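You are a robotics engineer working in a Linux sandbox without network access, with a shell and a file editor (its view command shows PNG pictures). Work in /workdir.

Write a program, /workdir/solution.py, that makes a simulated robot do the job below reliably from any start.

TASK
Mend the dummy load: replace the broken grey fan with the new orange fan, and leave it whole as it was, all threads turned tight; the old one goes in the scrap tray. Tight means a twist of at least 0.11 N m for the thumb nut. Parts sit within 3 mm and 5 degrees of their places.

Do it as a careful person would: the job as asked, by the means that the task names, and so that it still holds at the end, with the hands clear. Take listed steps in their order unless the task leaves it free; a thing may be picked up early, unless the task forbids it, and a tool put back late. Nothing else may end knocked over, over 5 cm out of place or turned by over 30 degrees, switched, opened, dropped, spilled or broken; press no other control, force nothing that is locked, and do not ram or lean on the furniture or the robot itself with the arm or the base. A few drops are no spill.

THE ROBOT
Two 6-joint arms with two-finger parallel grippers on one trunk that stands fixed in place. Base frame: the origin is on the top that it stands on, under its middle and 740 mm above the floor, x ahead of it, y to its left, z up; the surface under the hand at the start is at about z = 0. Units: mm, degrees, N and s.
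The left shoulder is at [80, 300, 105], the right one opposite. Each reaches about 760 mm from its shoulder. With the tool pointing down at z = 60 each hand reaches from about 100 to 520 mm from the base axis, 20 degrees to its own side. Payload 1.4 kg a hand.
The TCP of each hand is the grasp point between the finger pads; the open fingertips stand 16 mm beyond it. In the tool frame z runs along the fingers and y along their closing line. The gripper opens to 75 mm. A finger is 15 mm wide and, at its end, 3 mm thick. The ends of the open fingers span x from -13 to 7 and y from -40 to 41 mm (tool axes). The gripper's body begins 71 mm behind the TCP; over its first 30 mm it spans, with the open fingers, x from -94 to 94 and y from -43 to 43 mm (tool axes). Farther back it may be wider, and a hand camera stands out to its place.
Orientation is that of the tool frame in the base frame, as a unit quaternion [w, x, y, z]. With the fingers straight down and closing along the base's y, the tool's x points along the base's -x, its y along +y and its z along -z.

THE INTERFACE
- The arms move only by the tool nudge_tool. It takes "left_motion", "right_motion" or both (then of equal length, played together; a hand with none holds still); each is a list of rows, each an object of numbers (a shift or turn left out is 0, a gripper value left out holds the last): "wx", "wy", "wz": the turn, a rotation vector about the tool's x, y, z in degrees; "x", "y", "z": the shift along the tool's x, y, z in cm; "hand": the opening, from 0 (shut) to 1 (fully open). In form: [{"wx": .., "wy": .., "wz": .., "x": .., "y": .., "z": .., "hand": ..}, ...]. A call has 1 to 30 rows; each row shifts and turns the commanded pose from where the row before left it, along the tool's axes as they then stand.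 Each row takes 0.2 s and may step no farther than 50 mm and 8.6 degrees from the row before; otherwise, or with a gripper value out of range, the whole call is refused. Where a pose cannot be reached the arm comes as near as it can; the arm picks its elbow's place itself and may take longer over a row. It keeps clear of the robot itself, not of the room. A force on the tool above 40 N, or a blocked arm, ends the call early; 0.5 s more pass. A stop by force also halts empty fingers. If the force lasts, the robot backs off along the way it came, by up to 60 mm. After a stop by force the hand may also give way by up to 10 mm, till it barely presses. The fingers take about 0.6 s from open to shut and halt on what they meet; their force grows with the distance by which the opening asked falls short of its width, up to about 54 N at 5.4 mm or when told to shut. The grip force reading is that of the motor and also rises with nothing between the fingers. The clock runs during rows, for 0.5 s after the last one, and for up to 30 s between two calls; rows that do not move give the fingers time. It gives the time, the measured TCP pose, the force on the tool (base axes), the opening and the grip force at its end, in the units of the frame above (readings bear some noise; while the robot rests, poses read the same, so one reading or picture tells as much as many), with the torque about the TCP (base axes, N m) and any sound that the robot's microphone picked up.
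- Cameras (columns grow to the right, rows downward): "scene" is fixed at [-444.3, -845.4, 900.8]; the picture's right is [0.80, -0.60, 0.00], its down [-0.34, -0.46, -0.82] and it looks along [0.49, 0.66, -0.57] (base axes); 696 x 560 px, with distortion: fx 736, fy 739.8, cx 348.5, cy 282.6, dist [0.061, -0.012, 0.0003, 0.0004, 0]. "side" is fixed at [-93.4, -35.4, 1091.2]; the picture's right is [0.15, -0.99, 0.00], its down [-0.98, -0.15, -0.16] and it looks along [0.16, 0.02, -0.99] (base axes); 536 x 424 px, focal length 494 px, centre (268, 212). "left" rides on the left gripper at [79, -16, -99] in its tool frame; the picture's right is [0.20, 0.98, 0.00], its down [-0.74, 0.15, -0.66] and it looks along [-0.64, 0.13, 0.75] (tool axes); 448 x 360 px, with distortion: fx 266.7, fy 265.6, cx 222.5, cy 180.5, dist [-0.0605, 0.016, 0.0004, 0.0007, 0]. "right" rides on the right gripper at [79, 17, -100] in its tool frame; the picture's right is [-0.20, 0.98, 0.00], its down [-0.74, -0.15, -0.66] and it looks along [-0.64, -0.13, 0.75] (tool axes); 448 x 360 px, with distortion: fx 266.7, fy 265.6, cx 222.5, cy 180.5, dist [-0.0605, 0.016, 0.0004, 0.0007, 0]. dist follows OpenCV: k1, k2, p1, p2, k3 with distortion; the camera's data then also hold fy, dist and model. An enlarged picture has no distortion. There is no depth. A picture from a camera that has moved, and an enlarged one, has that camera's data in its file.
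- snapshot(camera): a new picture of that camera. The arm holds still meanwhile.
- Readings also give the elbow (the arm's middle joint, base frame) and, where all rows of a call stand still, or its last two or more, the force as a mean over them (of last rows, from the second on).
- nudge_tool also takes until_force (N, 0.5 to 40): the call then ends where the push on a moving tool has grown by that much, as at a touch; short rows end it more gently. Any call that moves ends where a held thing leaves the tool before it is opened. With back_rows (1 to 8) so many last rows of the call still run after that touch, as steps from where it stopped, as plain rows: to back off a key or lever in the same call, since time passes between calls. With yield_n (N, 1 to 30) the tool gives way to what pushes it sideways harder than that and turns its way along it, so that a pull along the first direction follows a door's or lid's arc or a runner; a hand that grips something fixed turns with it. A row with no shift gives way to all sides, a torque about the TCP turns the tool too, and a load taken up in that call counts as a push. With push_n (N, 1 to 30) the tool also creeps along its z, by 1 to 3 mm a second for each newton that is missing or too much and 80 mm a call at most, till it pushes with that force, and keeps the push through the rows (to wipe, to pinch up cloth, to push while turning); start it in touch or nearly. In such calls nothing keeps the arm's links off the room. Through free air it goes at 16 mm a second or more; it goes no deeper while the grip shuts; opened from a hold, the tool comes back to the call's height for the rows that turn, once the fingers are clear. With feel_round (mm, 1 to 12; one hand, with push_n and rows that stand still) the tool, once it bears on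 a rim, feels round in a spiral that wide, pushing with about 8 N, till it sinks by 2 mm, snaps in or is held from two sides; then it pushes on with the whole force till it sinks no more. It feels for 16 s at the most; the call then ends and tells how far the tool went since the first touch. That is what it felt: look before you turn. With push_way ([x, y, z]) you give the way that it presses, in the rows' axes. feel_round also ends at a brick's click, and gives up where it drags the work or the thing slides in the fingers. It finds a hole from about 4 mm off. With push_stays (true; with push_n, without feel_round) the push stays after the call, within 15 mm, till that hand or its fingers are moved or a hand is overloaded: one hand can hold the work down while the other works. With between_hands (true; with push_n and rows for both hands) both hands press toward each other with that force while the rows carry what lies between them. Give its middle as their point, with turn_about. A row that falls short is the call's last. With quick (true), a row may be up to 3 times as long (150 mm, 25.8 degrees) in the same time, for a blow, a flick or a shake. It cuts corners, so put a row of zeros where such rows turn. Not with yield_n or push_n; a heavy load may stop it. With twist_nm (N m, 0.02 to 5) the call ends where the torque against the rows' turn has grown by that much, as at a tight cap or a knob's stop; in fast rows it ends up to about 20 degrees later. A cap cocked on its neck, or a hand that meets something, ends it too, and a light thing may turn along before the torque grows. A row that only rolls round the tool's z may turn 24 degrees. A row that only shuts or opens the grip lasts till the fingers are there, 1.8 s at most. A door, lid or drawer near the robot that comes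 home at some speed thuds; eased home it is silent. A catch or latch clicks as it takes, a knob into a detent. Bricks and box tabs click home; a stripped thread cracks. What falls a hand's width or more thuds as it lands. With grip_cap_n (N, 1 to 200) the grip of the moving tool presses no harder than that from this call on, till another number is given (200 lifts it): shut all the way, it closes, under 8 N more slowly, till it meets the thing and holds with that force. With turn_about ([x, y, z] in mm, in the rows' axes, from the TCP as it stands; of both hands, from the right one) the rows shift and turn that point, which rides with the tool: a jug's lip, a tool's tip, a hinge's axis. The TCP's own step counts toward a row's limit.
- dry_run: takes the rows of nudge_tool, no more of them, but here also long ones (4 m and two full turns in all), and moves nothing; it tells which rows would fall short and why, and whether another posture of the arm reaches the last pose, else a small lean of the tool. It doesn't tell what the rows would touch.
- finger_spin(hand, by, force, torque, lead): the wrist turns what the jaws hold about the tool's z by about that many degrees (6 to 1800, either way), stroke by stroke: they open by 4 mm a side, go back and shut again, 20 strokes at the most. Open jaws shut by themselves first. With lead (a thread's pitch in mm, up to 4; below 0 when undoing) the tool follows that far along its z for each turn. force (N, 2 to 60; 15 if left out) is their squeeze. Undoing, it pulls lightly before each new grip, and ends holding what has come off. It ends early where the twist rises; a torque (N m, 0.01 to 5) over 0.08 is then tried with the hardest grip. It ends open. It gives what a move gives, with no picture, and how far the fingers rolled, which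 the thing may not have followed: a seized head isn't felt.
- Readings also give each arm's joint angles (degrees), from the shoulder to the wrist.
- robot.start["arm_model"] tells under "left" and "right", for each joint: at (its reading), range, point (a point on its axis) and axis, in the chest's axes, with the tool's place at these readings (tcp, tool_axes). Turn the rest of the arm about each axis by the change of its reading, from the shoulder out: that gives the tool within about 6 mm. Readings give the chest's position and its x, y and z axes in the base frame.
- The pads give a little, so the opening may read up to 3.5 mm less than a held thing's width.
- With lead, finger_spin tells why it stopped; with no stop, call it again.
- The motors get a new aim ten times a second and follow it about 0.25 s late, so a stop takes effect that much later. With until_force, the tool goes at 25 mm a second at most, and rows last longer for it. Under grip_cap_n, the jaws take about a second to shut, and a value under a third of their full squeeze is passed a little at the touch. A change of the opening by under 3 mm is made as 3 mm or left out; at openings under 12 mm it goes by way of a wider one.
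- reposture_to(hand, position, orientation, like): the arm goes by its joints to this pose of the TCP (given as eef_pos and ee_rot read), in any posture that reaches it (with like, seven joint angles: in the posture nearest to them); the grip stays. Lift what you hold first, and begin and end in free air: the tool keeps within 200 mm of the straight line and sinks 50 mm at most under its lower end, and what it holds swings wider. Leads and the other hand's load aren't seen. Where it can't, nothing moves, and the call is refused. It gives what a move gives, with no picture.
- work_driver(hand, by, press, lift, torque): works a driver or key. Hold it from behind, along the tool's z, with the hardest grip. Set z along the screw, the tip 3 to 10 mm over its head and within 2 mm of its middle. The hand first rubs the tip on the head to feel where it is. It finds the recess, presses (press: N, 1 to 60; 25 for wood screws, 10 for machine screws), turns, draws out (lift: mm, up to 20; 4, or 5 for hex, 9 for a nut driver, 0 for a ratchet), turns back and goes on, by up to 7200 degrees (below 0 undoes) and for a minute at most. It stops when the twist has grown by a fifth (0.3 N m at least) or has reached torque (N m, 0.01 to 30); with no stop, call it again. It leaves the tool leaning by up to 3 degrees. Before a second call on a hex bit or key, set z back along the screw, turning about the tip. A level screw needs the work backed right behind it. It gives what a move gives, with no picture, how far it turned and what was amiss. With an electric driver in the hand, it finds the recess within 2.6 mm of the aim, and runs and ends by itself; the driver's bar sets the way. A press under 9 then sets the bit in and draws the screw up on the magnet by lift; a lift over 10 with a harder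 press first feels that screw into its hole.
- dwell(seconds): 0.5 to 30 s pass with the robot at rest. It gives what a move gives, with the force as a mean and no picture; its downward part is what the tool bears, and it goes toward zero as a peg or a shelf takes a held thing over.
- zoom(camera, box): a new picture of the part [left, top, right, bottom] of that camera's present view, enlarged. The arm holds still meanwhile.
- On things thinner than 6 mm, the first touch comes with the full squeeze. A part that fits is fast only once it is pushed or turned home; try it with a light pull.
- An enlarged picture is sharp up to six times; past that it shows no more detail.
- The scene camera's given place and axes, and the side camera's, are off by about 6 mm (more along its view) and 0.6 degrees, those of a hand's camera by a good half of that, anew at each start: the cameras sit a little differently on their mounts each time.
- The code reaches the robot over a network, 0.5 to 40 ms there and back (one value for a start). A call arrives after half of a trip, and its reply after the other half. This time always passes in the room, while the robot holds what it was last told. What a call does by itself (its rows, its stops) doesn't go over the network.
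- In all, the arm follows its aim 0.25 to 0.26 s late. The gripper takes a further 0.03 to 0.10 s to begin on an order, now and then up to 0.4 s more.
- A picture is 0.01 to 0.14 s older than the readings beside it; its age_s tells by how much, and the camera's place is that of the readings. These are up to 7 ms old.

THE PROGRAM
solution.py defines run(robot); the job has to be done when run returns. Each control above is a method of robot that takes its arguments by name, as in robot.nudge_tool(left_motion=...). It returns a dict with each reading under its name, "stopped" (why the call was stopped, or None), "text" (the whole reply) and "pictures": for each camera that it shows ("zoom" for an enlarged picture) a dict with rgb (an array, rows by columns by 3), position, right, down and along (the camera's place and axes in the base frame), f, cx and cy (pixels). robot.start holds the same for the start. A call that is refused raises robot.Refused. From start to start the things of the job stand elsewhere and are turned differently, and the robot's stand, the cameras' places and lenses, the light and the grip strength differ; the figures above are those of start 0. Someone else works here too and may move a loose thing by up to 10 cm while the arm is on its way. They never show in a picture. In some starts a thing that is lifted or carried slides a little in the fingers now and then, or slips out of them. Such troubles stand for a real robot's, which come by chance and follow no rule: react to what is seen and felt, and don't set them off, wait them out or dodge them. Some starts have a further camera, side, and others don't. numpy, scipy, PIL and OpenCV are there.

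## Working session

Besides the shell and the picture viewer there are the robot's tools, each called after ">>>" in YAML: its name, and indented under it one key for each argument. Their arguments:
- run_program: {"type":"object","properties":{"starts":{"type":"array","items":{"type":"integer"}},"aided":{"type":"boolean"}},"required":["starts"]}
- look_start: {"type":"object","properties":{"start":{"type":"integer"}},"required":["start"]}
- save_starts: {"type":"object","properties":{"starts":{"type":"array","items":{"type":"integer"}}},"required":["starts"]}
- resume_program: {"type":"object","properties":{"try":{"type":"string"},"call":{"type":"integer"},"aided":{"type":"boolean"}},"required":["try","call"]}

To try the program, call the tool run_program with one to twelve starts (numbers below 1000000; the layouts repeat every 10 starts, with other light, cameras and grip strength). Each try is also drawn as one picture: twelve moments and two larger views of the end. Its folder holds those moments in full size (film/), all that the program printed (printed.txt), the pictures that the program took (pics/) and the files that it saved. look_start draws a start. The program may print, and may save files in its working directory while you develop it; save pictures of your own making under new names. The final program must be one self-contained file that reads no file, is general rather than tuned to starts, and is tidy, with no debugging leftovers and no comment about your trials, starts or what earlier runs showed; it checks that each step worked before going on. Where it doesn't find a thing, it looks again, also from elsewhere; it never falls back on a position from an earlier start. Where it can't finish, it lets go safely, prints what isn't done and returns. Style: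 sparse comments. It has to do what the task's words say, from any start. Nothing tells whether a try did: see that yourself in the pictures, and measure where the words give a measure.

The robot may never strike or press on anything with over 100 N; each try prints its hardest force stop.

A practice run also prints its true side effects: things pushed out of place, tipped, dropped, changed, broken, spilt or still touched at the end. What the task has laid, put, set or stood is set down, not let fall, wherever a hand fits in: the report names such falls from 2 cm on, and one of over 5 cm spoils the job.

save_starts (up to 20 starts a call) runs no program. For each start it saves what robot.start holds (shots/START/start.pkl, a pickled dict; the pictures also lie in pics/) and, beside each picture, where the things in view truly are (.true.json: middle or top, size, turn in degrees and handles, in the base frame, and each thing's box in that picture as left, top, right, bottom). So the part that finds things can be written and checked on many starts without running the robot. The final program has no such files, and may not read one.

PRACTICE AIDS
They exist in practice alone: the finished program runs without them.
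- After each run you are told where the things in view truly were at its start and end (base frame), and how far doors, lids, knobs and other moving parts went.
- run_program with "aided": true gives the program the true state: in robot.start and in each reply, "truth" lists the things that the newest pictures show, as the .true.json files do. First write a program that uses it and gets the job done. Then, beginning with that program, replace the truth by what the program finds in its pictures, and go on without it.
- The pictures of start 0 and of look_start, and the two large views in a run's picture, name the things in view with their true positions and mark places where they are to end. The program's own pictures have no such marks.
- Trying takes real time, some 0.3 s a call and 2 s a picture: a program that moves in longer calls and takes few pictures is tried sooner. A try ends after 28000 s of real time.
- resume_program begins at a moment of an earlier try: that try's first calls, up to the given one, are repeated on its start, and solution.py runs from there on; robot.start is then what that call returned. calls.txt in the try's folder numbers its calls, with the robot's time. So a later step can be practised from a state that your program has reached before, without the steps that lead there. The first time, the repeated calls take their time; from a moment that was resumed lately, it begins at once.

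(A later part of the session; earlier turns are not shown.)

```bash
cd /workdir/dev && cat p2_models.py p3_chain.py
```

```text
# ---------------------------------------------------------------- the parts

STUDS = ((25.0, 25.0), (-25.0, -25.0))
CORNERS = tuple(itertools.product((25.0, -25.0), repeat=2))
BOARD_TOP, SINK_TOP, FAN_TOP, GUARD_TOP, STUD_TOP = 13.5, 48.0, 73.0, 76.0, 82.0
THREAD, PITCH = 4.3, 0.7
TRAY_FLOOR = 4.0


def load_model():
    m = Model((0, 0, 60))
    m.body(box((-85, 85), (-60, 60), (0, 7.5)))
    m.rectangle((-84.9, 84.9), (-59.9, 59.9), 7.5, (0.9, 0, 0.3), 6, 0.3)
    m.body(box((-75, 75), (-52, 52), (12.5, 13.5)), GREENER, 4)
    for y in (14, -6):
        m.body(box((-69.9, -48.2), (y - 4.45, y + 4.45), (13.5, 22.7)), BRIGHT, 4, 0.5)
    for y in (18, 0):
        m.body(lathe(60, y, ((5, 13.5), (5, 27.6)), 12))
        m.ring(60, y, 27.6, 3.5, BRIGHT, 8, 0.5)
    for x, y in itertools.product((-70, 70), (-47, 47)):
        m.ring(x, y, 14.9, 2.45, BRIGHT, 6, 0.5)
    m.body(box((-42, 42), (-30, 30), (13.5, SINK_TOP)))
    m.body(box((-11, 11), (-41.5, -30), (13.5, 48)))
    for x, y in STUDS:
        m.body(lathe(x, y, ((2, SINK_TOP), (2, STUD_TOP)), 8))
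    return m


def guard_model():
    m = Model((0, 0, 8))
    m.body(box((-30.1, 30.1), (-30.1, 30.1), (0, 3)), BRIGHT)
    m.body(lathe(0, 0, ((23, 3), (23, 15))))
    for x, y in CORNERS:
        m.ring(x, y, 3, 2.35, DARK, 8, 0.3)
    for inner, outer, n in ((5.0, 7.8, 12), (9.7, 12.3, 20), (14.2, 16.8, 28), (18.65, 21.0, 36)):
        m.ring(0, 0, 15, inner, BRIGHT, n - 4, 0.8, -1)
        m.ring(0, 0, 15, outer, DARK, n, 0.8, 1)
    return m


def nut_model():
    m = Model((0, 0, 18))
    pieces = [lathe(0, 0, ((9.4, 14.3), (10.1, 15), (10.1, 23), (9.4, 24)), 48),
              lathe(0, 0, ((4.5, 2), (4.5, 14.3))), lathe(0, 0, ((6.2, 0), (6.2, 3.5), (4.5, 5.5)))]
    for s in pieces:
        m.body(s, WARM, 1.5, 1.0, pieces)
    m.ring(0, 0, 24, 2.1, DARK, 12)
    return m


def fan_model(orange):
    m = Model((0, 0, 15))
    frame, plug = box((-30, 30), (-30, 30), (0, 25)), box((-6.75, 6.75), (-36.9, -30), (0, 15))
    m.body(frame, DARK, 3, 1.0, (plug,))
    m.see_through.append(frame)
    m.body(plug, BRIGHT, 2, 1.0, (frame,))
    m.rectangle((-30, 30), (-30, 30), 25, ANY, 3, 0.5)
    for x, y in CORNERS:
        m.ring(x, y, 24.1, 2.55, DARK, 10, 1.0, -1)
        m.ring(x, y, 25, 3.2, DARK, 10, 0.7, 1)
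    if orange:
        m.ring(0, 0, 25, 28.2, WARM, 48, 0.7, 1)
        m.ring(0, 0, 21.7, 12.5, BRIGHT, 28, 1.0, -1)
        for k in range(7):
            R = rot((0, 0, 21.2 + k * 360 / 7))
            m.line(R @ (14, 0, 21.9), R @ (25, 1.7, 21.9), R @ (0, -1, 0), (0.9, 0.3, 0), 2.0)
    return m


def tray_model():
    m = Model((0, 0, 14))
    m.outlines.append((box((-70, 70), (-60, 60), (0, 28)), REDDER, 4, 1.0, ()))
    m.body(box((-70, 70), (-60, 60), (0, TRAY_FLOOR)))
    for sign in (1, -1):
        m.body(box((67 * sign, 70 * sign), (-60, 60), (0, 28)))
        m.body(box((-70, 70), (57 * sign, 60 * sign), (0, 28)))
    m.rectangle((-67, 67), (-57, 57), 28, DARK, 6, 0.5)
    return m


def leaflet_model():
    m = Model((0, 0, 100))
    m.body(Solid([(x, y, z) for x in (-210, 210) for y, z in ((-97, 0), (97, 0), (0, 265))]))
    return m


def mast_model():
    m = Model((0, 0, 200))
    m.body(lathe(0, 0, ((48, 0), (48, 90)), 12))
    m.body(Solid(np.vstack([circle(0, 0, 90, 35, 12), circle(-60, 0, 600, 60, 12)])))
    return m


def fingers_model(width):
    # z, front x, back x, inner y at the front and at the back, outer y
    levels = ((16, 5.9, -4, 0, 0, 2.65), (13.3, 6.4, -7.9, 0, 0, 3.0), (-10.9, 6.4, -26.4, 0, 0, 7.3),
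              (-42, 6.9, -56.9, 1.5, 2.8, 19.7), (-66, 7, -95, 1.5, 3, 26))
    m = Model()
    for side in (1, -1):
        rings = [[(x, side * (width / 2 + y), z) for x, y in ((front, a), (front, out), (back, b), (back, out))]
                 for z, front, back, a, b, out in levels]
        pieces = [Solid(rings[0] + rings[1] + rings[2]), Solid(rings[2] + rings[3]), Solid(rings[3] + rings[4])]
        m.body(pieces[0], DARK, 1.0, 1.0, pieces)
        m.body(pieces[1], DARK, 2.0, 0.7, pieces)
        m.body(pieces[2])
    return m



# ---------------------------------------------------------------- arms

JOINTS = [0, 1, 3, 4, 5, 6]


class Chain:
    """An arm's kinematics. Joint angles and poses may come in stacks."""

    def __init__(self, model, chest):
        self.at = np.array(model["at"])[JOINTS]
        self.limits = np.array(model["range"])[JOINTS]
        self.points = np.array(model["point"])[JOINTS] + chest
        self.axes = unit(np.array(model["axis"])[JOINTS])
        self.skews = np.cross(np.eye(3), self.axes[:, None])
        self.tool = pose(np.array(model["tcp"]) + chest, nearest_rotation(np.array(model["tool_axes"]).T))
        self.base = self.points[0, :2]

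    def links(self, q):
        """The tool's pose, and the joints' axes and points."""
        angles = np.radians(q - self.at)[..., None, None]
        turns = np.eye(3) + np.sin(angles) * self.skews + (1 - np.cos(angles)) * (self.skews @ self.skews)
        T, axes, points = np.tile(np.eye(4), np.shape(q)[:-1] + (1, 1)), [], []
        for i in range(6):
            axes.append(T[..., :3, :3] @ self.axes[i])
            points.append(T[..., :3, :3] @ self.points[i] + T[..., :3, 3])
            T[..., :3, :3] = T[..., :3, :3] @ turns[..., i, :, :]
            T[..., :3, 3] = points[i] - T[..., :3, :3] @ self.points[i]
        return T @ self.tool, np.stack(axes, -2), np.stack(points, -2)

    def state(self, q):
        """The tool's pose and its Jacobian (per degree)."""
        T, axes, points = self.links(q)
        shifts = np.radians(np.cross(axes, T[..., None, :3, 3] - points))
        return T, np.concatenate([shifts, axes], -1).swapaxes(-1, -2)

    def forward(self, q):
        return self.links(q)[0]

    def bearing(self, p):
        return np.degrees(np.arctan2(p[..., 1] - self.base[1], p[..., 0] - self.base[0]))

    def solve(self, T, q=None):
        """Joint angles for the pose, whatever the limits; NaN if the arm is too short."""
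        if q is None:
            bearing = self.bearing(T[..., :3, 3])
            roll = wrap(np.degrees(np.arctan2(-T[..., 0, 1], T[..., 1, 1])) - bearing)
            q = np.stack(np.broadcast_arrays(bearing * self.axes[0, 2], 15, 90, 75, 90, roll * self.axes[5, 2]), -1)
        q = np.nan_to_num(np.array(q, float), nan=45)
        for _ in range(14):
            F, J = self.state(q)
            e = gap(F, T)
            solved = np.abs(e).max(-1, keepdims=True) < 0.005
            if solved.all():
                break
            Jt = J.swapaxes(-1, -2)
            d = np.linalg.solve(Jt @ J + 1e-4 * np.eye(6), Jt @ e[..., None])[..., 0]
            q += d * 25 / np.maximum(np.abs(d).max(-1, keepdims=True), 25)
        return np.where(solved, q, np.nan)

    def slack(self, q):
        """Degrees left to the nearest joint limit."""
        return np.nan_to_num(np.minimum(q - self.limits[:, 0], self.limits[:, 1] - q).min(-1), nan=-90)
```

```bash
cd /workdir/dev && cat p4_arm.py p5_world.py
```

```text
def carried_to(J, tool, point):
    """The tool's Jacobian, for a point that rides with the tool."""
    return np.vstack([J[:3] + np.radians(np.cross(J[3:].T, point - tool[:3, 3])).T, J[3:]])


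class Arm:
    """One arm. Its true joint angles are the read ones plus offsets, which the cameras find out."""

    def __init__(self, robot, side):
        self.robot, self.side = robot, side
        start = robot.start
        self.chain = Chain(start["arm_model"][side], np.array(start["chest position"]))
        self.offset = np.zeros(6)
        # How far the aim has to lead each joint, upward and downward, before friction lets it move.
        self.lead = np.array([[0.4, 0.85, 0.9, 0.65, 0.72, 0.8], [0.4, 1.05, 1.0, 0.75, 0.72, 0.85]])
        self.aim = None
        self.held = None
        self.note(start)
        self.view = Picture(start["pictures"][side])
        self.mount = self.given_mount = inv(self.read) @ self.view.T
        self.calibrated = False

    def note(self, reply):
        w, x, y, z = reply[self.side + "_ee_rot"]
        self.reply = reply
        self.read = pose(reply[self.side + "_eef_pos"], Rotation.from_quat((x, y, z, w)).as_matrix())
        self.width = reply[self.side + "_gripper_width"]
        q = np.array(reply[self.side + "_joint angles"])[JOINTS]
        F, J = self.chain.state(q)
        weight = np.array([25, 25, 25, 150, 150, 150])
        self.q = q + np.linalg.solve(J.T * weight @ J + 500 * np.eye(6), J.T * weight @ gap(F, self.read))
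        return reply

    @property
    def joints(self):
        return self.q + self.offset

    @property
    def tool(self):
        return self.chain.forward(self.joints)

    def slack(self, q):
        return self.chain.slack(q - self.offset)

    def resync(self):
        """Sets the aim, which cannot be read, to where the arm is."""
        T = self.chain.forward(self.q)
        x, y, z, w = Rotation.from_matrix(T[:3, :3]).as_quat().tolist()
        self.aim = self.q.copy()
        self.note(self.robot.reposture_to(hand=self.side, position=T[:3, 3].tolist(), orientation=[w, x, y, z],
                                          like=self.reply[self.side + "_joint angles"]))

    def nudge(self, rows, **options):
        reply = self.note(self.robot.nudge_tool(**{self.side + "_motion": rows}, **options))
        stopped = reply["stopped"]
        if stopped or "push_n" in options:
            self.aim = None
        if self.held and (self.width < self.held.width - 6 or "left the tool" in (stopped or "")):
            raise Lost(self.release())
        return stopped

    def release(self):
        thing, self.held = self.held, None
        thing.X, thing.in_hand = self.tool @ thing.in_hand, None
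        return thing

    def play(self, aims, still=0, width=None, **options):
        """Takes the aim through these joint angles, a row for each. Tells why it was stopped, if it was."""
        rows, A = [], self.chain.forward(self.aim)
        for q in aims:
            B = self.chain.forward(q)
            while True:
                d, w = (B[:3, 3] - A[:3, 3]) @ A[:3, :3], rotvec(inv(A) @ B)
                n = np.ceil(max(norm(d) / 48, norm(w) / (25 if options.get("quick") else 8.4), 1e-6))
                rows.append(dict(zip(("x", "y", "z", "wx", "wy", "wz"), (np.r_[d / 10, w] / n).tolist())))
                A = A @ pose(d / n, rot(w / n))
                if n == 1:
                    break
        rows += [{"x": 0.0} for _ in range(still)]
        if width is not None:
            rows[0]["hand"] = float(np.clip(width / 75, 0, 1))
        if len(aims):
            self.aim = np.array(aims[-1])
        for i in range(0, len(rows), 30):
            stopped = self.nudge(rows[i:i + 30], **options)
            if stopped:
                return stopped

    def follow(self, path, still=1, **options):
        """Moves through true joint angles, the aim leading each joint by its friction."""
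        if self.aim is None:
            self.resync()
        at, aim, aims, way = self.q.copy(), self.aim.copy(), [], np.zeros(6)
        for q in path:
            q = np.clip(q - self.offset, self.chain.limits[:, 0] + 1.1, self.chain.limits[:, 1] - 1.1)
            moves = np.abs(q - at) > 0.04
            way = np.where(moves, np.sign(q - at), way)
            at = np.where(moves, q, at)
            aim = np.where(moves, q + np.where(way > 0, self.lead[0], -self.lead[1]),
                           np.clip(aim, at - 0.8 * self.lead[1], at + 0.8 * self.lead[0]))
            aims.append(aim)
        return self.play(aims, still, **options)

    def line(self, T, step=20.0, start=None):
        """True joint angles along the straight way to a tool pose."""
        q = self.joints if start is None else start
        A = self.chain.forward(q)
        e = gap(A, T)
        n = int(max(norm(e[:3]) / step, norm(e[3:]) / min(7.0, step / 2))) + 1
        path = []
        for k in np.arange(1, n + 1) / n:
            q = self.chain.solve(pose(A[:3, 3] + k * e[:3], rot(k * e[3:]) @ A[:3, :3]), q)
            if np.isnan(q[0]):
                raise Trouble("a place is out of the arm's reach")
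            path.append(q)
        return path

    def go(self, T, step=20.0, **options):
        return self.follow(self.line(T, step), **options)

    def settle(self, T, within=(0.5, 0.5, 1.0, 0.6, 0.6, 0.6), point=(0, 0, 16), tries=5):
        """Brings a point of the tool close to its place at T, moving as few joints as will do."""
        within = np.array(within, float)
        subsets = [list(c) for n in range(1, 7) for c in itertools.combinations(range(6), n)]
        for attempt in range(tries + 1):
            tool, J = self.chain.state(self.joints)
            e = gap(tool @ pose(point), T @ pose(point)) / within
            if max(norm(e[:2]), abs(e[2]), norm(e[3:5]), abs(e[5])) < 1:
                return True
            if attempt == tries:
                return False
            J = carried_to(J, tool, apply(tool, point)) / within[:, None]
            options = []
            for s in subsets:
                d = np.linalg.solve(J[:, s].T @ J[:, s] + 0.01 * np.eye(len(s)), J[:, s].T @ e)
                options.append((np.sum((J[:, s] @ d - e) ** 2) + np.sum((0.09 * J[:, s]) ** 2), s, d))
            _, s, d = min(options, key=lambda o: o[0])
            before, goal = self.q, self.joints
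            goal[s] += d
            if self.follow([goal]):
                return False
            for j, step in zip(s, d):
                way = np.sign(step)
                if abs(step) > 0.04:
                    short = way * (goal[j] - self.joints[j])
                    stuck = way * (self.q[j] - before[j]) < 0.06
                    change = max(0.08, 0.6 * short) if stuck else 0.4 * short
                    self.lead[int(way < 0), j] = np.clip(self.lead[int(way < 0), j] + change, 0.25, 1.6)

    def grip(self, width, force=None):
        if self.aim is None:
            self.resync()
        self.play([], 1, width, **({} if force is None else {"grip_cap_n": force}))

    def balls(self, Q, width, held=None):
        """Balls (x, y, z, radius) that cover the arm, the hand and what it holds, for each row of joint angles."""
        blade = [(x, y, z, r) for xs, y, z, r in (((-4, 4), 1.5, 13.5, 2.5), ((-10, -3, 3), 2, 7, 3.5),
                                                  ((-16, -7, 2), 3, -2, 4.5), ((-24, -12, 0), 4, -13, 6),
                                                  ((-36, -19, -2), 7, -28, 9), ((-55, -30, -6), 11, -48, 14))
                 for x in xs]
        hand = [(x, side * (width / 2 + y), z, r) for side in (1, -1) for x, y, z, r in blade]
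        hand += [(x, y, -88, 18) for x in (-77, -44, -10) for y in (-30, 0, 30)]
        hand += [(-44, 0, z, 40) for z in (-125, -175, -225)] + [(*self.mount[:3, 3] + (5, 0, -8), 20), (35, 0, -125, 18)]
        if held:
            hand += [(*p, 0) for p in apply(held.in_hand, held.lattice)]
        hand = np.array(hand)
        T, _, joints = self.chain.links(Q)
        P = hand[:, :3] @ T[:, :3, :3].swapaxes(1, 2) + T[:, None, :3, 3]
        links = [joints[:, i] + k * (joints[:, i + 1] - joints[:, i]) for i in (1, 2, 3) for k in (0.25, 0.5, 0.75, 1)]
        radii = np.r_[hand[:, 3], np.full(len(links), 45.0)]
        return np.concatenate([P, np.stack(links, 1)], 1), radii

    # The hand's camera

    def picture(self, points=None, margin=0.0):
        """A picture taken at rest, enlarged to hold the points with a margin (mm) if any are given."""
        for _ in range(4):
            self.view.T = self.tool @ self.mount
            pic = photograph(self.robot, self.side, self.view, points, margin)
            if norm(gap(self.read @ self.given_mount, pic.T) / (0.6, 0.6, 0.6, 0.3, 0.3, 0.3)) < 1:
                break
            self.note(self.robot.dwell(seconds=0.5))
        pic.T = self.tool @ self.mount
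        return pic

    def calibrate(self):
        """Finds how the camera sits on the hand from where it sees the fingers."""
        nominal, fingers = self.mount, fingers_model(self.width)
        pics = [self.picture(), self.picture(apply(self.tool, [(0, -48, 10), (0, 48, 10), (0, 0, -25)]), 8)]
        pics[0].T = pics[1].T
        fits = [fit(pics, fingers, X, [3] * 3 + [0.3] * 3, (4, 3, 2, 1), prior=self.tool)
                for X in sweep(pics[0], fingers, [self.tool], 12)]
        best = max(fits, key=lambda f: f.share)
        if best.share > 0.6:
            self.mount, self.calibrated = inv(best.X) @ self.tool @ nominal, True
        return best.share

    def in_the_way(self):
        things = [(fingers_model(self.width), self.tool)]
        return things + ([(self.held.model, self.tool @ self.held.in_hand)] if self.held else [])


def photograph(robot, camera, view, points=None, margin=0.0):
    if points is None:
        return Picture(robot.snapshot(camera=camera)["pictures"][camera])
    points = np.asarray(points, float)
    uv = np.clip(view.project(points), 0, view.size)
    pad = margin * view.f[0] / max(view.depth(points).mean(), 50.0)
    low, high = np.maximum(uv.min(0) - pad, 0), np.minimum(uv.max(0) + pad, view.size)
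    half = view.size / 2 * np.clip(((high - low) / view.size).max(), 1 / 6, 1)
    middle = np.clip((low + high) / 2, half, view.size - half)
    corners = np.clip(np.rint([middle - half, middle + half]), 0, view.size).astype(int)
    return Picture(robot.zoom(camera=camera, box=corners.ravel().tolist())["pictures"]["zoom"])


# ---------------------------------------------------------------- where things are

class Eyes:
    """Measures poses with the hand cameras, and learns the arms' joint offsets from them (a Kalman filter)."""

    PLAY = np.diag(np.square([0.15, 0.2, 0.2, 0.2, 0.15, 0.2]))
    PLANAR = [0, 1, 5]

    def __init__(self, arms):
        self.arms = arms
        self.P = np.diag([1.5 ** 2] * 12 + [15.0 ** 2, 15.0 ** 2, 5.0 ** 2])
        self.anchor = None

    def move_anchor(self, X, doubt):
        self.anchor = np.array([X[0, 3], X[1, 3], yaw_of(X)])
        self.P[12:], self.P[:, 12:] = 0, 0
        self.P[12:, 12:] = np.diag(np.square([doubt[0], doubt[0], doubt[1]]))

    def match(self, pics, model, guess, spread, others, least=0.55):
        """Fits the model near the guess; where that is poor, it is sought over the whole range of doubt."""
        deviation = np.sqrt(np.diag(spread))
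        reach, turn = 2.5 * deviation[:3].max(), 2.0 * deviation[5]
        best = Fit(guess)
        if reach < 6:
            best = fit(pics, model, guess, spread, (3, 2, 1.5, 1), others)
        if best.share < least + 0.15:
            centre, n = apply(guess, model.centre), int(min(turn, 180) / 4)
            poses = [turned(guess, (0, 0, 4 * k), centre) for k in range(-n, n + 1)]
            for X in sweep(pics[0], model, poses, max(reach, 8), others, 4):
                f = fit(pics, model, X, spread, (4, 3, 2, 1.5, 1), others, guess)
                best = max(best, f, key=lambda f: f.share)
        return best

    def measure(self, arm, model, guess, doubt=None, alike=(), least=0.55):
        """The pose of a model that stands near the guess; doubt: mm and degrees, None for the anchor.
        alike: turns that leave it looking nearly the same, and have to be ruled out."""
        tool, J = arm.chain.state(arm.joints)
        centre = apply(guess, model.centre)
        J = carried_to(J, tool, centre)
        k = 6 * self.arms.index(arm)
        H = np.zeros((6, 15))
        H[:, k:k + 6] = -J
        S = J @ self.PLAY @ J.T + np.diag(np.square([0.4, 0.4, 0.6, 0.25, 0.25, 0.25]))
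        if doubt is None:
            H[self.PLANAR, 12:] = np.eye(3)
        else:
            S[self.PLANAR, self.PLANAR] += np.square([doubt[0], doubt[0], doubt[1]])
        S += H @ self.P @ H.T
        pics = [arm.picture(apply(guess, model.points), 4 + 2.5 * np.sqrt(S.diagonal()[:2].max()))]
        tool = arm.tool
        f = self.match(pics, model, guess, S, arm.in_the_way(), least)
        for turn, X in [(flat(0, 0, 0, a), f.X) for a in alike]:
            other = fit(pics, model, X @ turn, S, (3, 2, 1.5, 1), arm.in_the_way())
            say('alike', f.share, other.share)
            if other.share > f.share + 0.01:
                f = other
        guess = min([guess @ flat(0, 0, 0, a) for a in (0, *alike)], key=lambda G: norm(gap(G, f.X)[3:]))
        if f.share < least:
            return None
        e = gap(guess @ pose(model.centre), f.X @ pose(model.centre))
        K = self.P @ H.T @ np.linalg.inv(S)
        d = K @ e
        if e @ np.linalg.solve(S, e) < 40 and (doubt or abs(wrap(yaw_of(guess) - self.anchor[2])) < 45):
            self.P -= K @ (S - f.cov) @ K.T
            for i, a in enumerate(self.arms):
                a.offset = a.offset + d[6 * i:6 * i + 6]
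            self.anchor += d[12:]
        elif doubt is None:
            self.move_anchor(f.X, (2, 1))
        return arm.tool @ inv(tool) @ f.X

    def in_hand(self, arm, doubt=(1.5, 3.0), least=0.5):
        """Measures anew how the held thing sits in the fingers; gives the picture, or None if it isn't there."""
        thing = arm.held
        pic = arm.picture(apply(arm.tool @ thing.in_hand, thing.model.points), 4 + 2 * doubt[0])
        tool = arm.tool
        guess = tool @ thing.in_hand
        spread = np.diag(np.square([doubt[0]] * 3 + [doubt[1]] * 3))
        f = self.match([pic], thing.model, guess, spread, arm.in_the_way()[:1], least)
        if f.share < least:
            return None
        thing.in_hand = inv(tool) @ f.X
        return pic
```

```bash
cd /workdir/dev && cat p6_room.py p7_find.py
```

```text
# ---------------------------------------------------------------- the room

VAGUE, KNOWN = (14.0, 6.0), (2.5, 1.5)


class Thing:
    """X: its pose as last seen. seat: its pose on the load, while it is there. home: where it belongs there.
    tint: its telling colour, with the height and radius of that. period: the turn after which it looks the same."""

    def __init__(self, name, model, tint=None, period=360, width=0.0, grasps=(), home=None):
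        self.name, self.model, self.tint, self.period, self.width, self.home = name, model, tint, period, width, home
        self.grasps = np.array(grasps)
        self.X = self.seat = self.in_hand = None
        self.doubt, self.alike = VAGUE, ()
        low, high = model.points.min(0), model.points.max(0)
        self.lattice = np.array(list(itertools.product(*np.linspace(low, high, 4).T)))
        self.radius = norm(model.points[:, :2], axis=1).max()
        self.opening = min(width + 15, 75)


class Room:
    """Knows what stands where, and how much room that leaves an arm."""

    def __init__(self, arms):
        self.arms = arms
        around = lambda yaws, back=0: [flat(0, 0, 0, a) @ down(back, 0, 21) @ pose(R=rot((0, tilt, 0)))
                                       for a in yaws for tilt in (0, 25, -25)]
        self.load = Thing("load", load_model(), ("green", 14, 75))
        self.nuts = [Thing("thumb nut", nut_model(), ("brass", 18, 10), 1, 20, around(range(0, 360, 30)),
                           flat(*stud, GUARD_TOP)) for stud in STUDS]
        self.guard = Thing("guard", guard_model(), ("white", 7, 28), 90, 46, around(range(0, 360, 30)), flat(0, 0, FAN_TOP))
        self.old = Thing("grey fan", fan_model(False), ("black", 18, 30), 360, 60, around((90, 270), -3), flat(0, 0, SINK_TOP))
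        self.new = Thing("orange fan", fan_model(True), ("orange", 20, 24), 360, 60, around((90, 270), -3), flat(0, 0, SINK_TOP))
        self.tray = Thing("tray", tray_model(), ("red", 18, 68), 180)
        self.leaflet = Thing("leaflet", leaflet_model())
        self.mast = Thing("mast", mast_model())
        self.mast.X, self.mast.doubt = np.eye(4), KNOWN
        self.parts = [*self.nuts, self.guard, self.old, self.new]
        self.things = [self.load, *self.parts, self.tray, self.leaflet, self.mast]
        for thing in (*self.nuts, self.guard, self.old):
            thing.seat = thing.home
        self.leaflet.doubt = (25.0, 6.0)
        self.load.alike, self.old.alike, self.new.alike = (180,), (90, 180, 270), (90, 180, 270)
        self.shunned = []
        self.table = self.table_colour = None
        self.chance = np.random.default_rng(0)

    def where(self, thing):
        return thing.X if thing.seat is None else None if self.load.X is None else self.load.X @ thing.seat

    def standing(self, but=()):
        return [t for t in self.things if t not in but and t.in_hand is None and self.where(t) is not None]

    def assembly(self, but=None):
        """The model of the load with what is on it."""
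        model = self.load.model
        for thing in self.parts:
            if thing.seat is not None and thing is not but:
                model = model.plus(thing.model, thing.seat)
        return model

    def distance(self, P, but=(), far=100.0, wary=True):
        """How far points are from the standing things (if wary, less the doubt about these); far at the most."""
        result = np.full(P.shape[:-1], far)
        for thing in self.standing(but):
            local = apply(inv(self.where(thing)), P)
            near = np.all((local > thing.lattice[0] - far) & (local < thing.lattice[-1] + far), -1)
            doubt = wary * ((thing if thing.seat is None else self.load).doubt[0] - KNOWN[0])
            for s in thing.model.solids if near.any() else ():
                d = (local[near] @ s.planes[:, :3].T + s.planes[:, 3]).max(1)
                result[near] = np.minimum(result[near], d - doubt)
        return result

    def clearance(self, arm, Q, width, held=None, but=(), wary=False):
        P, radii = arm.balls(Q, width, held)
        room = (np.minimum(self.distance(P, but, 75.0, wary), P[..., 2]) - radii).min(1)
        for other in self.arms if wary else ():
            if other is not arm:
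                O, sizes = other.balls(other.joints[None], other.width, other.held)
                big = sizes > 10
                apart = norm(P[:, :, None] - O[0, big], axis=-1) - radii[:, None] - sizes[big]
                room = np.minimum(room, apart.min((1, 2)) - 20)
        return room

    def merit(self, arm, tools, thing, rise):
        """How well the arm can take or leave the thing at each of the tool poses; -inf where it cannot."""
        flattened = tools.reshape(-1, 4, 4)
        merit = np.full(len(flattened), -np.inf)
        Q = arm.chain.solve(flattened)
        ok = np.flatnonzero(arm.slack(Q) > 3)
        if len(ok):
            above = arm.chain.solve(raised(flattened[ok], rise), Q[ok])
            slack = np.minimum(arm.slack(Q[ok]), arm.slack(above))
            ok, above, slack = ok[slack > 3], above[slack > 3], slack[slack > 3]
        if len(ok):
            room = np.minimum(self.clearance(arm, Q[ok], thing.opening, but=[thing]),
                              self.clearance(arm, above, thing.opening, but=[thing]))
            P, radii = arm.balls(Q[ok], thing.opening)
            wide = (self.distance(P[:, radii > 8], [thing]) - radii[radii > 8]).min(1)
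            value = np.minimum(slack, 15) / 15 + np.minimum(room, 5) / 5 + np.minimum(wide, 30) / 30
            value -= np.abs(Q[ok, 5]) / 300 + (norm(flattened[ok, :2, 3] - arm.chain.base, axis=1) - 330).clip(0) / 100
            value -= 16 * (1 + flattened[ok, 2, 2])
            merit[ok] = np.where(room > 0.5, value, -np.inf)
        return merit.reshape(tools.shape[:-2])

    def floor(self, thing, point):
        """The height of what lies under a point."""
        column = np.c_[np.tile(point[:2], (210, 1)), np.arange(105, 0, -0.5)]
        solid = self.distance(column, [thing, self.leaflet, self.mast], 5.0, False) < 0
        return column[solid.argmax(), 2] if solid.any() else 0.0

    def free_spots(self, thing):
        """Points on the table with room for the thing and the fingers."""
        grid = np.stack(np.meshgrid(np.arange(-100, 600, 20.0), np.arange(-700, 701, 20.0), [10.0]), -1).reshape(-1, 3)
        free = within(self.table, grid, thing.radius + 30)
        for arm in self.arms:
            free &= norm(grid[:, :2] - arm.chain.base, axis=1) > 135
        for p in self.shunned:
            free &= norm(grid[:, :2] - p, axis=1) > 80
        grid = grid[free]
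        return grid[self.distance(grid, [thing]) > thing.radius + 25, :2]

    def route(self, arm, T, width):
        """Joint angles that lead to the pose, round or over what is in the way."""
        A, base = arm.tool, arm.chain.base
        start, goal = arm.joints, arm.chain.solve(T)
        if arm.slack(goal) < 1:
            raise NoWay("a place is out of the arm's reach")

        def via(T, height, reach):
            out = T[:2, 3] - base
            T = shifted(T, (*out * (min(reach / norm(out), 1) - 1), 0))
            Q = arm.chain.solve(np.array([raised(T, z) for z in np.linspace(max(height - T[2, 3], 0), 0, 6)]))
            return list(Q[arm.slack(Q) > 2][:1])

        def anywhere():
            k, r = self.chance.uniform((0, 170), (1, 400))
            b = k * arm.chain.bearing(A[:3, 3]) + (1 - k) * arm.chain.bearing(T[:3, 3]) + self.chance.uniform(-30, 30)
            p = base + r * np.array([np.cos(np.radians(b)), np.sin(np.radians(b))])
            return via(down(*p, 60, b + self.chance.uniform(-110, 110)), self.chance.uniform(90, 165), r)

        def weigh(vias):
            path = [start]
            for q in [*vias, goal]:
                span = np.abs((q - path[-1]) / (4.5, 4, 4, 6, 6, 7)).max()
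                if span > 0.1:
                    path += [*np.linspace(path[-1], q, int(span) + 2)[1:], q]
            path = np.array(path + [goal])
            room = self.clearance(arm, path, max(width, arm.width), arm.held, wary=True)
            tools = arm.chain.forward(path)
            steps = norm(gap(tools[:-1], tools[1:]), axis=1)
            beyond = ~within(self.table, tools[1:, :3, 3], 30)
            cost = steps @ (1 + (25 - room[1:]).clip(0) ** 2 / 40 + bool(arm.held) * tools[1:, 2, 3] / 100 + beyond)
            return cost if room.min() > min(3, room[0] - 1, room[-1] - 1) else np.inf, path[1:]

        low = (arm.held and self.load.X is not None) or norm(gap(A, T)[:2]) < 40
        heights = (0, 90, 115, 140, 160) if low else (140, 160)
        ends = [(via(A, z, 999), via(T, z, 999)) for z in heights]
        options = [weigh(a + via(A, z, r) + via(T, z, r) + b) for z, (a, b) in zip(heights, ends) for r in (999, 290, 200)]
        for k in range(300):
            if np.isfinite([o[0] for o in options]).sum() >= (3 if k else 1):
                break
            a, b = ends[-1 - k % len(ends)]
            options.append(weigh(a + anywhere() + (anywhere() if k % 3 == 2 else []) + b))
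        cost, path = min(options, key=lambda o: o[0])
        if np.isinf(cost):
            raise NoWay("the arm finds no free way")
        return path


# ---------------------------------------------------------------- finding things

def chroma(rgb):
    return rgb / (rgb.sum(-1, keepdims=True) + 1e-6)


def ground(step, z=0.0, x=(-400, 900), y=(-900, 900)):
    return np.stack(np.meshgrid(np.arange(*x, step), np.arange(*y, step), [float(z)]), -1)[:, :, 0]


def within(outline, P, margin=0.0):
    return (P[..., :2] @ outline[:, :2].T + outline[:, 2]).max(-1) < -margin


def sampled(pic, P, image=None):
    """The picture's colours at a grid of points, and which of these it shows."""
    uv = pic.project(P)
    return pic.colours(uv, image), pic.inside(uv) & (unit(P - pic.eye) @ pic.T[:3, 2] > 0.6)


def table_colour(pic, P):
    """The commonest strong colour at the points."""
    rgb, seen = sampled(pic, P)
    rgb = rgb[seen & (rgb.sum(-1) > 90) & (norm(chroma(rgb) - 1 / 3, axis=-1) > 0.05)]
    if len(rgb) < 50:
        return None
    votes = norm(chroma(rgb)[:, None] - chroma(rgb)[::len(rgb) // 50], axis=-1) < 0.025
    return np.median(rgb[votes[:, votes.sum(0).argmax()]], 0)


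def tints(pic, table):
    """Masks of the picture for the colours that tell the things apart."""
    like = lambda colour: norm(chroma(pic.smooth) - chroma(colour), axis=-1) < 0.45 * norm(chroma(colour) - 1 / 3)
    if like(table).mean() > 0.03:
        table = np.median(pic.smooth[like(table)], 0)
    hue, strength, value = np.moveaxis(cv2.cvtColor(pic.smooth, cv2.COLOR_RGB2HSV), -1, 0)
    value = value / table.max()
    coloured = lambda middle, span: (np.abs(wrap(hue - middle)) < span) & (strength > 0.45) & (value > 0.15)
    masks = dict(table=like(table) & (value > 0.2), red=coloured(0, 10), orange=coloured(19, 9),
                 brass=coloured(48, 17), green=coloured(138, 22),
                 white=(strength < 0.22) & (value > 0.85), black=(strength < 0.4) & (value < 0.55))
    return {name: mask.astype(np.float32) for name, mask in masks.items()}


def table_outline(pics, table):
    """The half planes (a, b, c: a x + b y + c < 0) that bound what the pictures show of the table."""
    P = ground(10)
    found = np.zeros(P.shape[:2], bool)
    for pic in pics:
        shown, seen = sampled(pic, P, tints(pic, table)["table"])
        found |= cv2.erode(np.uint8((shown > 0.5) & seen), np.ones((3, 3))) > 0
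    if found.sum() < 100:
        raise Trouble("the table cannot be made out")
    return ConvexHull(P[found][:, :2]).equations


def spots(pic, masks, thing, outline):
    """Places where the picture shows the thing's colour with the table round it: score, x, y; the best first."""
    tint, height, radius = thing.tint
    P = ground(5, height)
    mine, seen = sampled(pic, P, masks[tint])
    table = sampled(pic, P, masks["table"])[0]
    seen &= within(outline, P, -10)

    def mean(image, inner, outer):
        r = 5 * norm(np.mgrid[-30:31, -30:31], axis=0)
        ring = np.float32((r >= inner) & (r <= outer))
        return cv2.filter2D(image * seen, -1, ring / ring.sum())

    score = mean(mine, 0, radius) * (0.1 + mean(table, thing.radius + 5, thing.radius + 35)) * (1 - mean(table, 0, radius))
    size = 2 * int(thing.radius / 5) + 1
    peaks = (score >= cv2.dilate(score, np.ones((size, size)))) & (score > 0.012)
    return sorted(np.c_[score[peaks], P[peaks][:, :2]].tolist(), reverse=True)


def find_leaflet(pics, table, outline):
    """The pose at which the leaflet covers white, and hides the table, in all the pictures; None if there is none."""
    along = np.linspace(-200, 200, 9)
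    pages = np.array([(x, side * 90 * (1 - z / 265), z) for x in along for side in (1, -1) for z in (5, 70, 150, 245)])
    around = np.array([(x, y, 0) for x in along for y in (-112, 112)] + [(x, y, 0) for x in (-225, 225) for y in (-85, -30, 30, 85)])
    masks = [tints(pic, table) for pic in pics]

    def scores(places):
        c, s = np.cos(np.radians(places[:, 2:])), np.sin(np.radians(places[:, 2:]))
        put = lambda P: np.stack([places[:, :1] + c * P[:, 0] - s * P[:, 1], places[:, 1:2] + s * P[:, 0] + c * P[:, 1],
                                  0 * c + P[:, 2]], -1)
        total = np.where(within(outline, put(pages[pages[:, 2] < 10]), -40).all(1), 0, -np.inf)
        ok = np.flatnonzero(total == 0)
        for rows in np.array_split(ok, len(ok) // 20000 + 1) if len(ok) else ():
            inner, outer = put(pages)[rows], put(around)[rows]
            for pic, mask in zip(pics, masks):
                for P, image in ((inner, 0.5 * mask["white"] - 2 * mask["table"]), (outer, 2 * mask["table"] - 0.7)):
                    value, seen = sampled(pic, P, cv2.blur(image, (3, 3)))
                    total[rows] += np.sum(value * seen, 1)
        return total

    grid = lambda *ranges: np.array(list(itertools.product(*(np.arange(*r) for r in ranges))), float)
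    places = grid((-300, 800, 25), (-800, 801, 25), (0, 180, 7.5))
    places = places[within(outline, places, 50)]
    places = places[np.argsort(-scores(places))[:12]]
    places = (places[:, None] + grid((-15, 16, 5), (-15, 16, 5), (-6, 7, 1.5))).reshape(-1, 3)
    total = scores(places)
    x, y, yaw = places[total.argmax()]
    return flat(x, y, 0, yaw) if total.max() > 15 else None


def recognise(pic, model, poses, radius, others=()):
    """The best fit of the model near any of the poses."""
    spread = [radius, radius, 4, 0.7, 0.7, 15]
    fits = []
    for X in sweep(pic, model, poses, radius, others, 8):
        start = min(poses, key=lambda Y: norm(gap(X, Y)[3:]))
        uv = pic.project(apply(X, model.centre))
        X = shifted(start, pic.at_height(uv, apply(start, model.centre)[2]) - apply(start, model.centre))
        fits.append(fit([pic], model, X, spread, (6, 4, 3, 2, 1.5, 1), others))
    return max(fits, key=lambda f: f.share, default=Fit(poses[0]))
```

```bash
cd /workdir/dev && sed -n 1,330p p8_job.py
```

```text
# ---------------------------------------------------------------- the job

def turns(x, y, z, step=30):
    return np.array([flat(x, y, z, a) for a in range(0, 360, step)])


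def heading(T):
    """The yaw of a tool that points down."""
    return np.degrees(np.arctan2(-T[0, 1], T[1, 1]))


def outward(arm, bearing, reach, z, roll=0.0):
    b = np.radians(bearing)
    return down(*arm.chain.base + reach * np.array([np.cos(b), np.sin(b)]), z, bearing + roll)


class Job:
    def __init__(self, robot):
        self.robot = robot
        self.arms = [Arm(robot, side) for side in ("left", "right")]
        self.hands = {arm.side: arm for arm in self.arms}
        self.fixed = [camera for camera in robot.start["pictures"] if camera not in self.hands]
        self.room = Room(self.arms)
        self.eyes = Eyes(self.arms)
        self.main = None
        self.loose, self.tight = [], []

    # Finding

    def survey(self):
        room = self.room
        pics = {camera: Picture(data) for camera, data in self.robot.start["pictures"].items()}
        colours = [table_colour(pic, ground(8, 0, (0, 400), (-350, 350))) for pic in pics.values()]
        colours = [colour for colour in colours if colour is not None]
        if not colours:
            raise Trouble("the table cannot be made out")
        room.table_colour = np.median(colours, 0)
        room.table = table_outline([pics[camera] for camera in self.fixed], room.table_colour)
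        room.leaflet.X = find_leaflet(list(pics.values()), room.table_colour, room.table)
        for thing in (room.load, room.tray, room.new):
            self.seek(thing, pics if not any(arm.calibrated for arm in self.arms) else None)

    def photograph(self, camera, view=None, points=None):
        if camera in self.hands:
            return self.hands[camera].picture(points)
        return photograph(self.robot, camera, view, points)

    def seek(self, thing, pics=None):
        """Finds a thing anew: with the cameras as they stand, then with a hand's camera from other places."""
        room = self.room
        last = room.where(thing)
        thing.X = thing.seat = None
        P = ground(20).reshape(-1, 3)
        P = P[within(room.table, P) & (np.min([norm(P[:, :2] - arm.chain.base, axis=1) for arm in self.arms], 0) < 600)]
        near = lambda p, radius: norm(P[:, :2] - p, axis=1) < radius
        chance = 1.0 + (0 * P[:, 0] if last is None else 30 * near(last[:2, 3], 130))
        cameras = [arm.side for arm in self.arms if last is not None and norm(gap(arm.tool, last)[:2]) < 250] + self.fixed
        for attempt in range(10):
            candidates = []
            for camera, pic in (pics or {camera: self.photograph(camera) for camera in cameras}).items():
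                masks = tints(pic, room.table_colour)
                bare, seen = sampled(pic, P[:, None], masks["table"])
                chance[((bare > 0.9) & seen)[:, 0]] *= 0.05
                for other in room.standing([room.load, room.tray, room.leaflet, room.mast]) if thing in room.parts else ():
                    corners = pic.project(apply(room.where(other), other.model.points))
                    cv2.fillConvexPoly(masks[thing.tint[0]], cv2.convexHull(np.int32(corners)), 0)
                trust = 0.2 if camera in self.hands and not self.hands[camera].calibrated else 1.0
                candidates += [(trust * score, x, y, camera, pic) for score, x, y in spots(pic, masks, thing, room.table)[:3]]
            for score, x, y, camera, pic in sorted(candidates, key=lambda c: -c[0])[:3]:
                if self.identify(thing, camera, pic, x, y):
                    return
                chance += 200 * score * near((x, y), 45) / (1 + attempt) ** 2
            pics, cameras = None, [self.go_and_see(P, chance).side] + (self.fixed if attempt % 3 == 0 else [])
        raise Trouble(f"the {thing.name} cannot be found")

    def identify(self, thing, camera, view, x, y):
        """Takes a closer look at a spot of the thing's colour, and notes the thing's pose if it is there."""
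        room, arm, height = self.room, self.hands.get(camera), thing.tint[1]
        model = room.assembly() if thing is room.load else thing.model
        for floor in (0, BOARD_TOP, SINK_TOP, FAN_TOP, GUARD_TOP) if thing in room.parts else (0,):
            p = view.at_height(view.project((x, y, height)), floor + height) - height * UP
            if floor and min(abs(room.floor(thing, p + d) - floor) for d in circle(0, 0, 0, 8, 6)) > 2:
                continue
            corners = [p + d for z in (0, model.points[:, 2].max()) for d in circle(0, 0, z, thing.radius + 30, 8)]
            pic = self.photograph(camera, view, corners)
            poses = [flat(*p, a) for a in range(0, thing.period, 6)]
            f = recognise(pic, model, poses, min(thing.radius + 10, 40), arm.in_the_way() if arm else ())
            say('identify', thing.name, camera, p, f.share, f.count, f.X[:3, 3], yaw_of(f.X))
            if f.share > 0.5 and f.count > 0.5 * len(model.edges(f.X, pic.eye)):
                X = turned(f.X, np.degrees(np.cross(f.X[:3, 2], UP)), pic.eye) if arm else f.X
                thing.X = flat(*X[:2, 3], floor, yaw_of(X))
                thing.doubt = (max(VAGUE[0], 0.06 * norm(pic.eye - p)), VAGUE[1]) if arm else VAGUE
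                if thing is room.load:
                    self.eyes.move_anchor(thing.X, thing.doubt)
                    self.choose_main()
                return True
        return False

    def go_and_see(self, P, chance):
        """Takes a hand to where its camera sees the likeliest of the points."""
        room, views = self.room, []
        for arm in self.arms:
            poses = np.array([outward(arm, b, r, 155, roll) for b in range(-100, 101, 25) for r in (190, 260, 320)
                              for roll in range(-100, 101, 40)])
            Q = arm.chain.solve(poses)
            ok = (arm.slack(Q) > 4) & within(room.table, poses[:, :3, 3], 30)
            ok[ok] = room.clearance(arm, Q[ok], arm.width, arm.held, wary=True) > 20
            for T in poses[ok]:
                x, y, z = apply(inv(T @ arm.mount), P).T
                shown = (np.abs(x) < 0.6 * z) & (y > -0.5 * z) & (y < 0.1 * z)
                gain = chance @ (shown / (1 + (z / 450) ** 4)) / (1 + norm(gap(arm.tool, T)) / 500)
                views.append((gain * (1 if within(room.table, arm.tool[:3, 3], -100) else 0.3), arm, T, shown))
        for _, arm, T, shown in sorted(views, key=lambda view: -view[0])[:5]:
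            try:
                self.travel(arm, T)
            except NoWay:
                continue
            chance[shown] *= 0.3
            return arm
        raise Trouble("no hand can get to a place to look from")

    # Measuring

    def look(self, arm, thing):
        """Measures a thing that stands about where it was last seen."""
        room = self.room
        host = room.load if thing.seat is not None else thing
        alike = () if host.doubt == KNOWN else host.alike
        if host is room.load:
            x, y, yaw = self.eyes.anchor
            X = self.eyes.measure(arm, room.assembly(), flat(x, y, 0, yaw), None, alike)
        else:
            floors = (0, room.floor(thing, thing.X[:3, 3])) if thing in room.parts else (0,)
            guess = flat(*thing.X[:2, 3], min(floors, key=lambda z: abs(z - thing.X[2, 3] + 2)), yaw_of(thing.X))
            X = self.eyes.measure(arm, thing.model, guess, thing.doubt, alike)
        if X is None:
            raise Lost(host)
        host.X, host.doubt = X, KNOWN
        return room.where(thing)

    def in_tray(self, thing):
        p = apply(inv(self.room.tray.X), self.room.where(thing)[:3, 3])
        return np.all(np.abs(p) < (45, 35, 12))

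    def on_table(self, thing):
        return thing.in_hand is None and self.room.where(thing)[2, 3] < 9

    def look_in_hand(self, arm):
        if not (self.eyes.in_hand(arm) or self.eyes.in_hand(arm, (5, 8))):
            raise Trouble(f"the {arm.held.name} cannot be made out in the fingers")

    def look_on_load(self, arm, thing):
        """Measures how a part sits on the load: shift and turn from where it belongs."""
        room = self.room
        L = self.look(arm, room.load)
        guess, before = L @ thing.seat, arm.tool
        pic = arm.picture(apply(guess, thing.model.points), 8)
        spread = np.diag(np.square([0.4, 0.4, 3, 0.7, 0.7, 1.5]))
        f = self.eyes.match([pic], thing.model, guess, spread, arm.in_the_way() + [(room.assembly(thing), L)], 0.5)
        if f.share < 0.5:
            thing.seat, thing.X = None, guess
            raise Lost(thing)
        thing.seat = inv(L) @ f.X
        return gap(thing.home, thing.seat)

    # Moving

    def travel(self, arm, T, width=None):
        if not arm.calibrated:
            self.wake(arm)
        other = self.arms[1 - self.arms.index(arm)]
        if norm(other.tool[:2, 3] - T[:2, 3]) < 330 or abs(other.tool[1, 3]) < 200:
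            self.rest(other)
        if arm.follow(self.room.route(arm, T, width or arm.width), 2, width=width):
            raise Trouble("the arm met something on its way")

    def wake(self, arm):
        if arm.tool[2, 3] < 140:
            self.lift(arm, 145 - arm.tool[2, 3])
        arm.calibrate()

    def lift(self, arm, by):
        """Raises the hand by that much, or as far as it goes."""
        poses = np.array([raised(arm.tool, z) for z in np.linspace(by, 0, 8)])
        reached = arm.slack(arm.chain.solve(poses, np.tile(arm.joints, (8, 1)))) > 1
        if reached.any():
            arm.go(poses[reached.argmax()], 12)

    def rest(self, arm):
        """Takes the hand out of the way, high and on its own side."""
        side = np.sign(arm.chain.base[1])
        poses = np.array([outward(arm, side * b, r, 160) for b in (25, 10, 40, 0) for r in (190, 240)])
        T = poses[np.argmax(self.room.clearance(arm, arm.chain.solve(poses), 75) - np.arange(len(poses)))]
        if norm(gap(arm.tool, T)[:3]) > 20:
            arm.follow(self.room.route(arm, T, arm.width))

    def slide(self, arm, T, step=10.0):
        if arm.go(T, step):
            raise Trouble("the hand met something")

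    def bear_down(self, arm, T):
        """Lowers the tool to about T until what it holds rests on something."""
        for depth in (3, 6, 10, 14):
            self.slide(arm, raised(T, -depth), 4)
            if arm.tool[2, 3] > T[2, 3] - depth + 1.8:
                return
        raise Trouble("there is nothing to set it on")

    # Taking and putting

    def rise(self, X):
        """How far a thing at X is lifted before it is carried off."""
        return max(STUD_TOP + 12 - X[2, 3], 12.0) if X[2, 3] > 40 else 40.0

    def plan(self, thing, goals):
        """An arm and a grasp that serve both where the thing is and at one of the goals, or None."""
        room, X = self.room, self.room.where(thing)
        best, most = None, -np.inf
        for arm in self.arms:
            merit = room.merit(arm, X @ thing.grasps, thing, max(self.rise(X), 35))
            ok = np.isfinite(merit)
            if ok.any():
                there = room.merit(arm, goals[:, None] @ thing.grasps[ok], thing, self.rise(goals[0]))
                merit = merit[ok] + there.max(0) + (arm is self.main)
                if merit.max() > most:
                    best, most = (arm, thing.grasps[ok][merit.argmax()]), merit.max()
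        return best

    def relay(self, thing, goals):
        """Poses on the table where the thing can be put so that a new grasp takes it to one of the goals."""
        room, X = self.room, self.room.where(thing)
        first = [np.isfinite(room.merit(a, X @ thing.grasps, thing, max(self.rise(X), 35))) for a in self.arms]
        second = [np.isfinite(room.merit(a, goals[:, None] @ thing.grasps, thing, self.rise(goals[0]))).any(0)
                  for a in self.arms]
        spots = room.free_spots(thing)
        far = sum(np.min([norm(spots - a.chain.base, axis=1) for a, ok in zip(self.arms, oks) if ok.any()]
                         + [np.full(len(spots), 999)], 0).clip(300) ** 2 for oks in (first, second))
        best, most = None, -np.inf
        for x, y in spots[np.argsort(far / 300 + norm(spots - X[:2, 3], axis=1) / 5)[:12]]:
            poses = turns(x, y, 0)
            there = [room.merit(a, poses[:, None] @ thing.grasps, thing, 40) + (a is self.main) for a in self.arms]
            leave, take = (np.max([np.where(ok, m, -np.inf).max(1) for m, ok in zip(there, oks)], 0)
                           for oks in (first, second))
            merit = leave + take
            if merit.max() > most + 0.3:
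                best, most = poses[merit > merit.max() - 0.3], merit.max()
        if best is None:
            raise Trouble(f"no hand can bring the {thing.name} to its place")
        return best

    def parking(self, thing, arm):
        room, base = self.room, arm.chain.base
        spots = room.free_spots(thing)
        middle = arm.tool[:2, 3] if room.load.X is None else room.load.X[:2, 3]
        cost = norm(spots - middle, axis=1) + 2 * np.abs(norm(spots - base, axis=1) - 240).clip(60)
        # The ground between the arms stays free for handing things on.
        cost += 3 * (430 - norm(spots - base * (1, -1), axis=1)).clip(0, 70) + 3 * (130 - spots[:, 0]).clip(0)
        cost -= 2 * room.distance(np.c_[spots, np.full(len(spots), 10)], [thing]).clip(0, thing.radius + 70)
        grasp = inv(thing.in_hand) if arm.held is thing else thing.grasps[0]
        for x, y in spots[np.argsort(cost)[:30]]:
            poses = turns(x, y, 0)
            if np.mean(room.merit(arm, poses @ grasp, thing, 40) > 1.5) > 0.3:
                return poses
        raise Trouble(f"there is no room to put the {thing.name} down")

    def take(self, arm, thing, grasp):
        room = self.room
        X = room.where(thing)
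        self.travel(arm, raised(X @ grasp, max(self.rise(X), 35)), thing.opening)
        if norm(gap(X, self.look(arm, thing)) / (12, 12, 12, 20, 20, 10)) > 1:
            return
        for height in (24, 0):
            T = raised(room.where(thing) @ grasp, height)
            self.slide(arm, T)
            for _ in range(3):
                T = raised(self.look(arm, thing) @ grasp, height)
                if norm(gap(arm.tool, T) / (1.5, 1.5, 2, 2, 2, 1.5)) < 1:
                    break
                arm.settle(T, (0.8, 0.8, 1.0, 1, 1, 0.8), tries=2)
                if height:
                    break
        X, tool = room.where(thing), arm.tool
        arm.grip(0, 40)
        if not -4.5 < arm.width - thing.width < 2:
            arm.grip(thing.opening)
            raise Lost(thing if thing.seat is None else room.load)
        arm.held, thing.in_hand = thing, inv(tool) @ X
        thing.in_hand[1, 3] = 0
        seat, thing.seat = thing.seat, None
        if seat is not None:
            self.pull_off(arm, seat)
        self.slide(arm, raised(tool, self.rise(X)), 6)
        self.look_in_hand(arm)

    def pull_off(self, arm, seat):
        thing, T = arm.held, arm.tool
        for lift in (7, 14, 21, 28):
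            self.slide(arm, raised(T, lift), 4)
            self.look_in_hand(arm)
            risen = (inv(self.look(arm, self.room.load)) @ arm.tool @ thing.in_hand)[2, 3] - seat[2, 3]
            say('pull', lift, risen, arm.tool[2, 3] - T[2, 3], arm.reply[arm.side + '_wrist_force'])
            if risen > 5:
                return
        self.let_go(arm).seat = seat
        if thing in self.loose:
            self.loose.remove(thing)
        raise Trouble(f"the {thing.name} does not come off")

    def best_goal(self, arm, goals):
        thing = arm.held
        merit = self.room.merit(arm, goals @ inv(thing.in_hand), thing, self.rise(goals[0]))
        return goals[merit.argmax()] if np.isfinite(merit.max()) else None

    def let_go(self, arm):
        arm.resync()
        thing = arm.release()
        arm.grip(thing.opening)
        return thing

    def bare(self, arm, thing, X):
        """Whether the hand's camera shows nothing but table where the thing is to stand."""
        P = np.vstack([circle(*X[:3, 3], r, 16) for r in np.linspace(3, thing.radius + 10, 4)])
        pic = arm.picture()
        table, seen = (a[:, 0] for a in sampled(pic, P[:, None], tints(pic, self.room.table_colour)["table"]))
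        standing = [(t.model, self.room.where(t)) for t in self.room.standing([self.room.mast])]
        for model, Y in arm.in_the_way() + standing:
            for s in model.solids:
                seen &= ~s.crossed(apply(inv(Y), pic.eye), apply(inv(Y), P), 1.0, 4.0)
```

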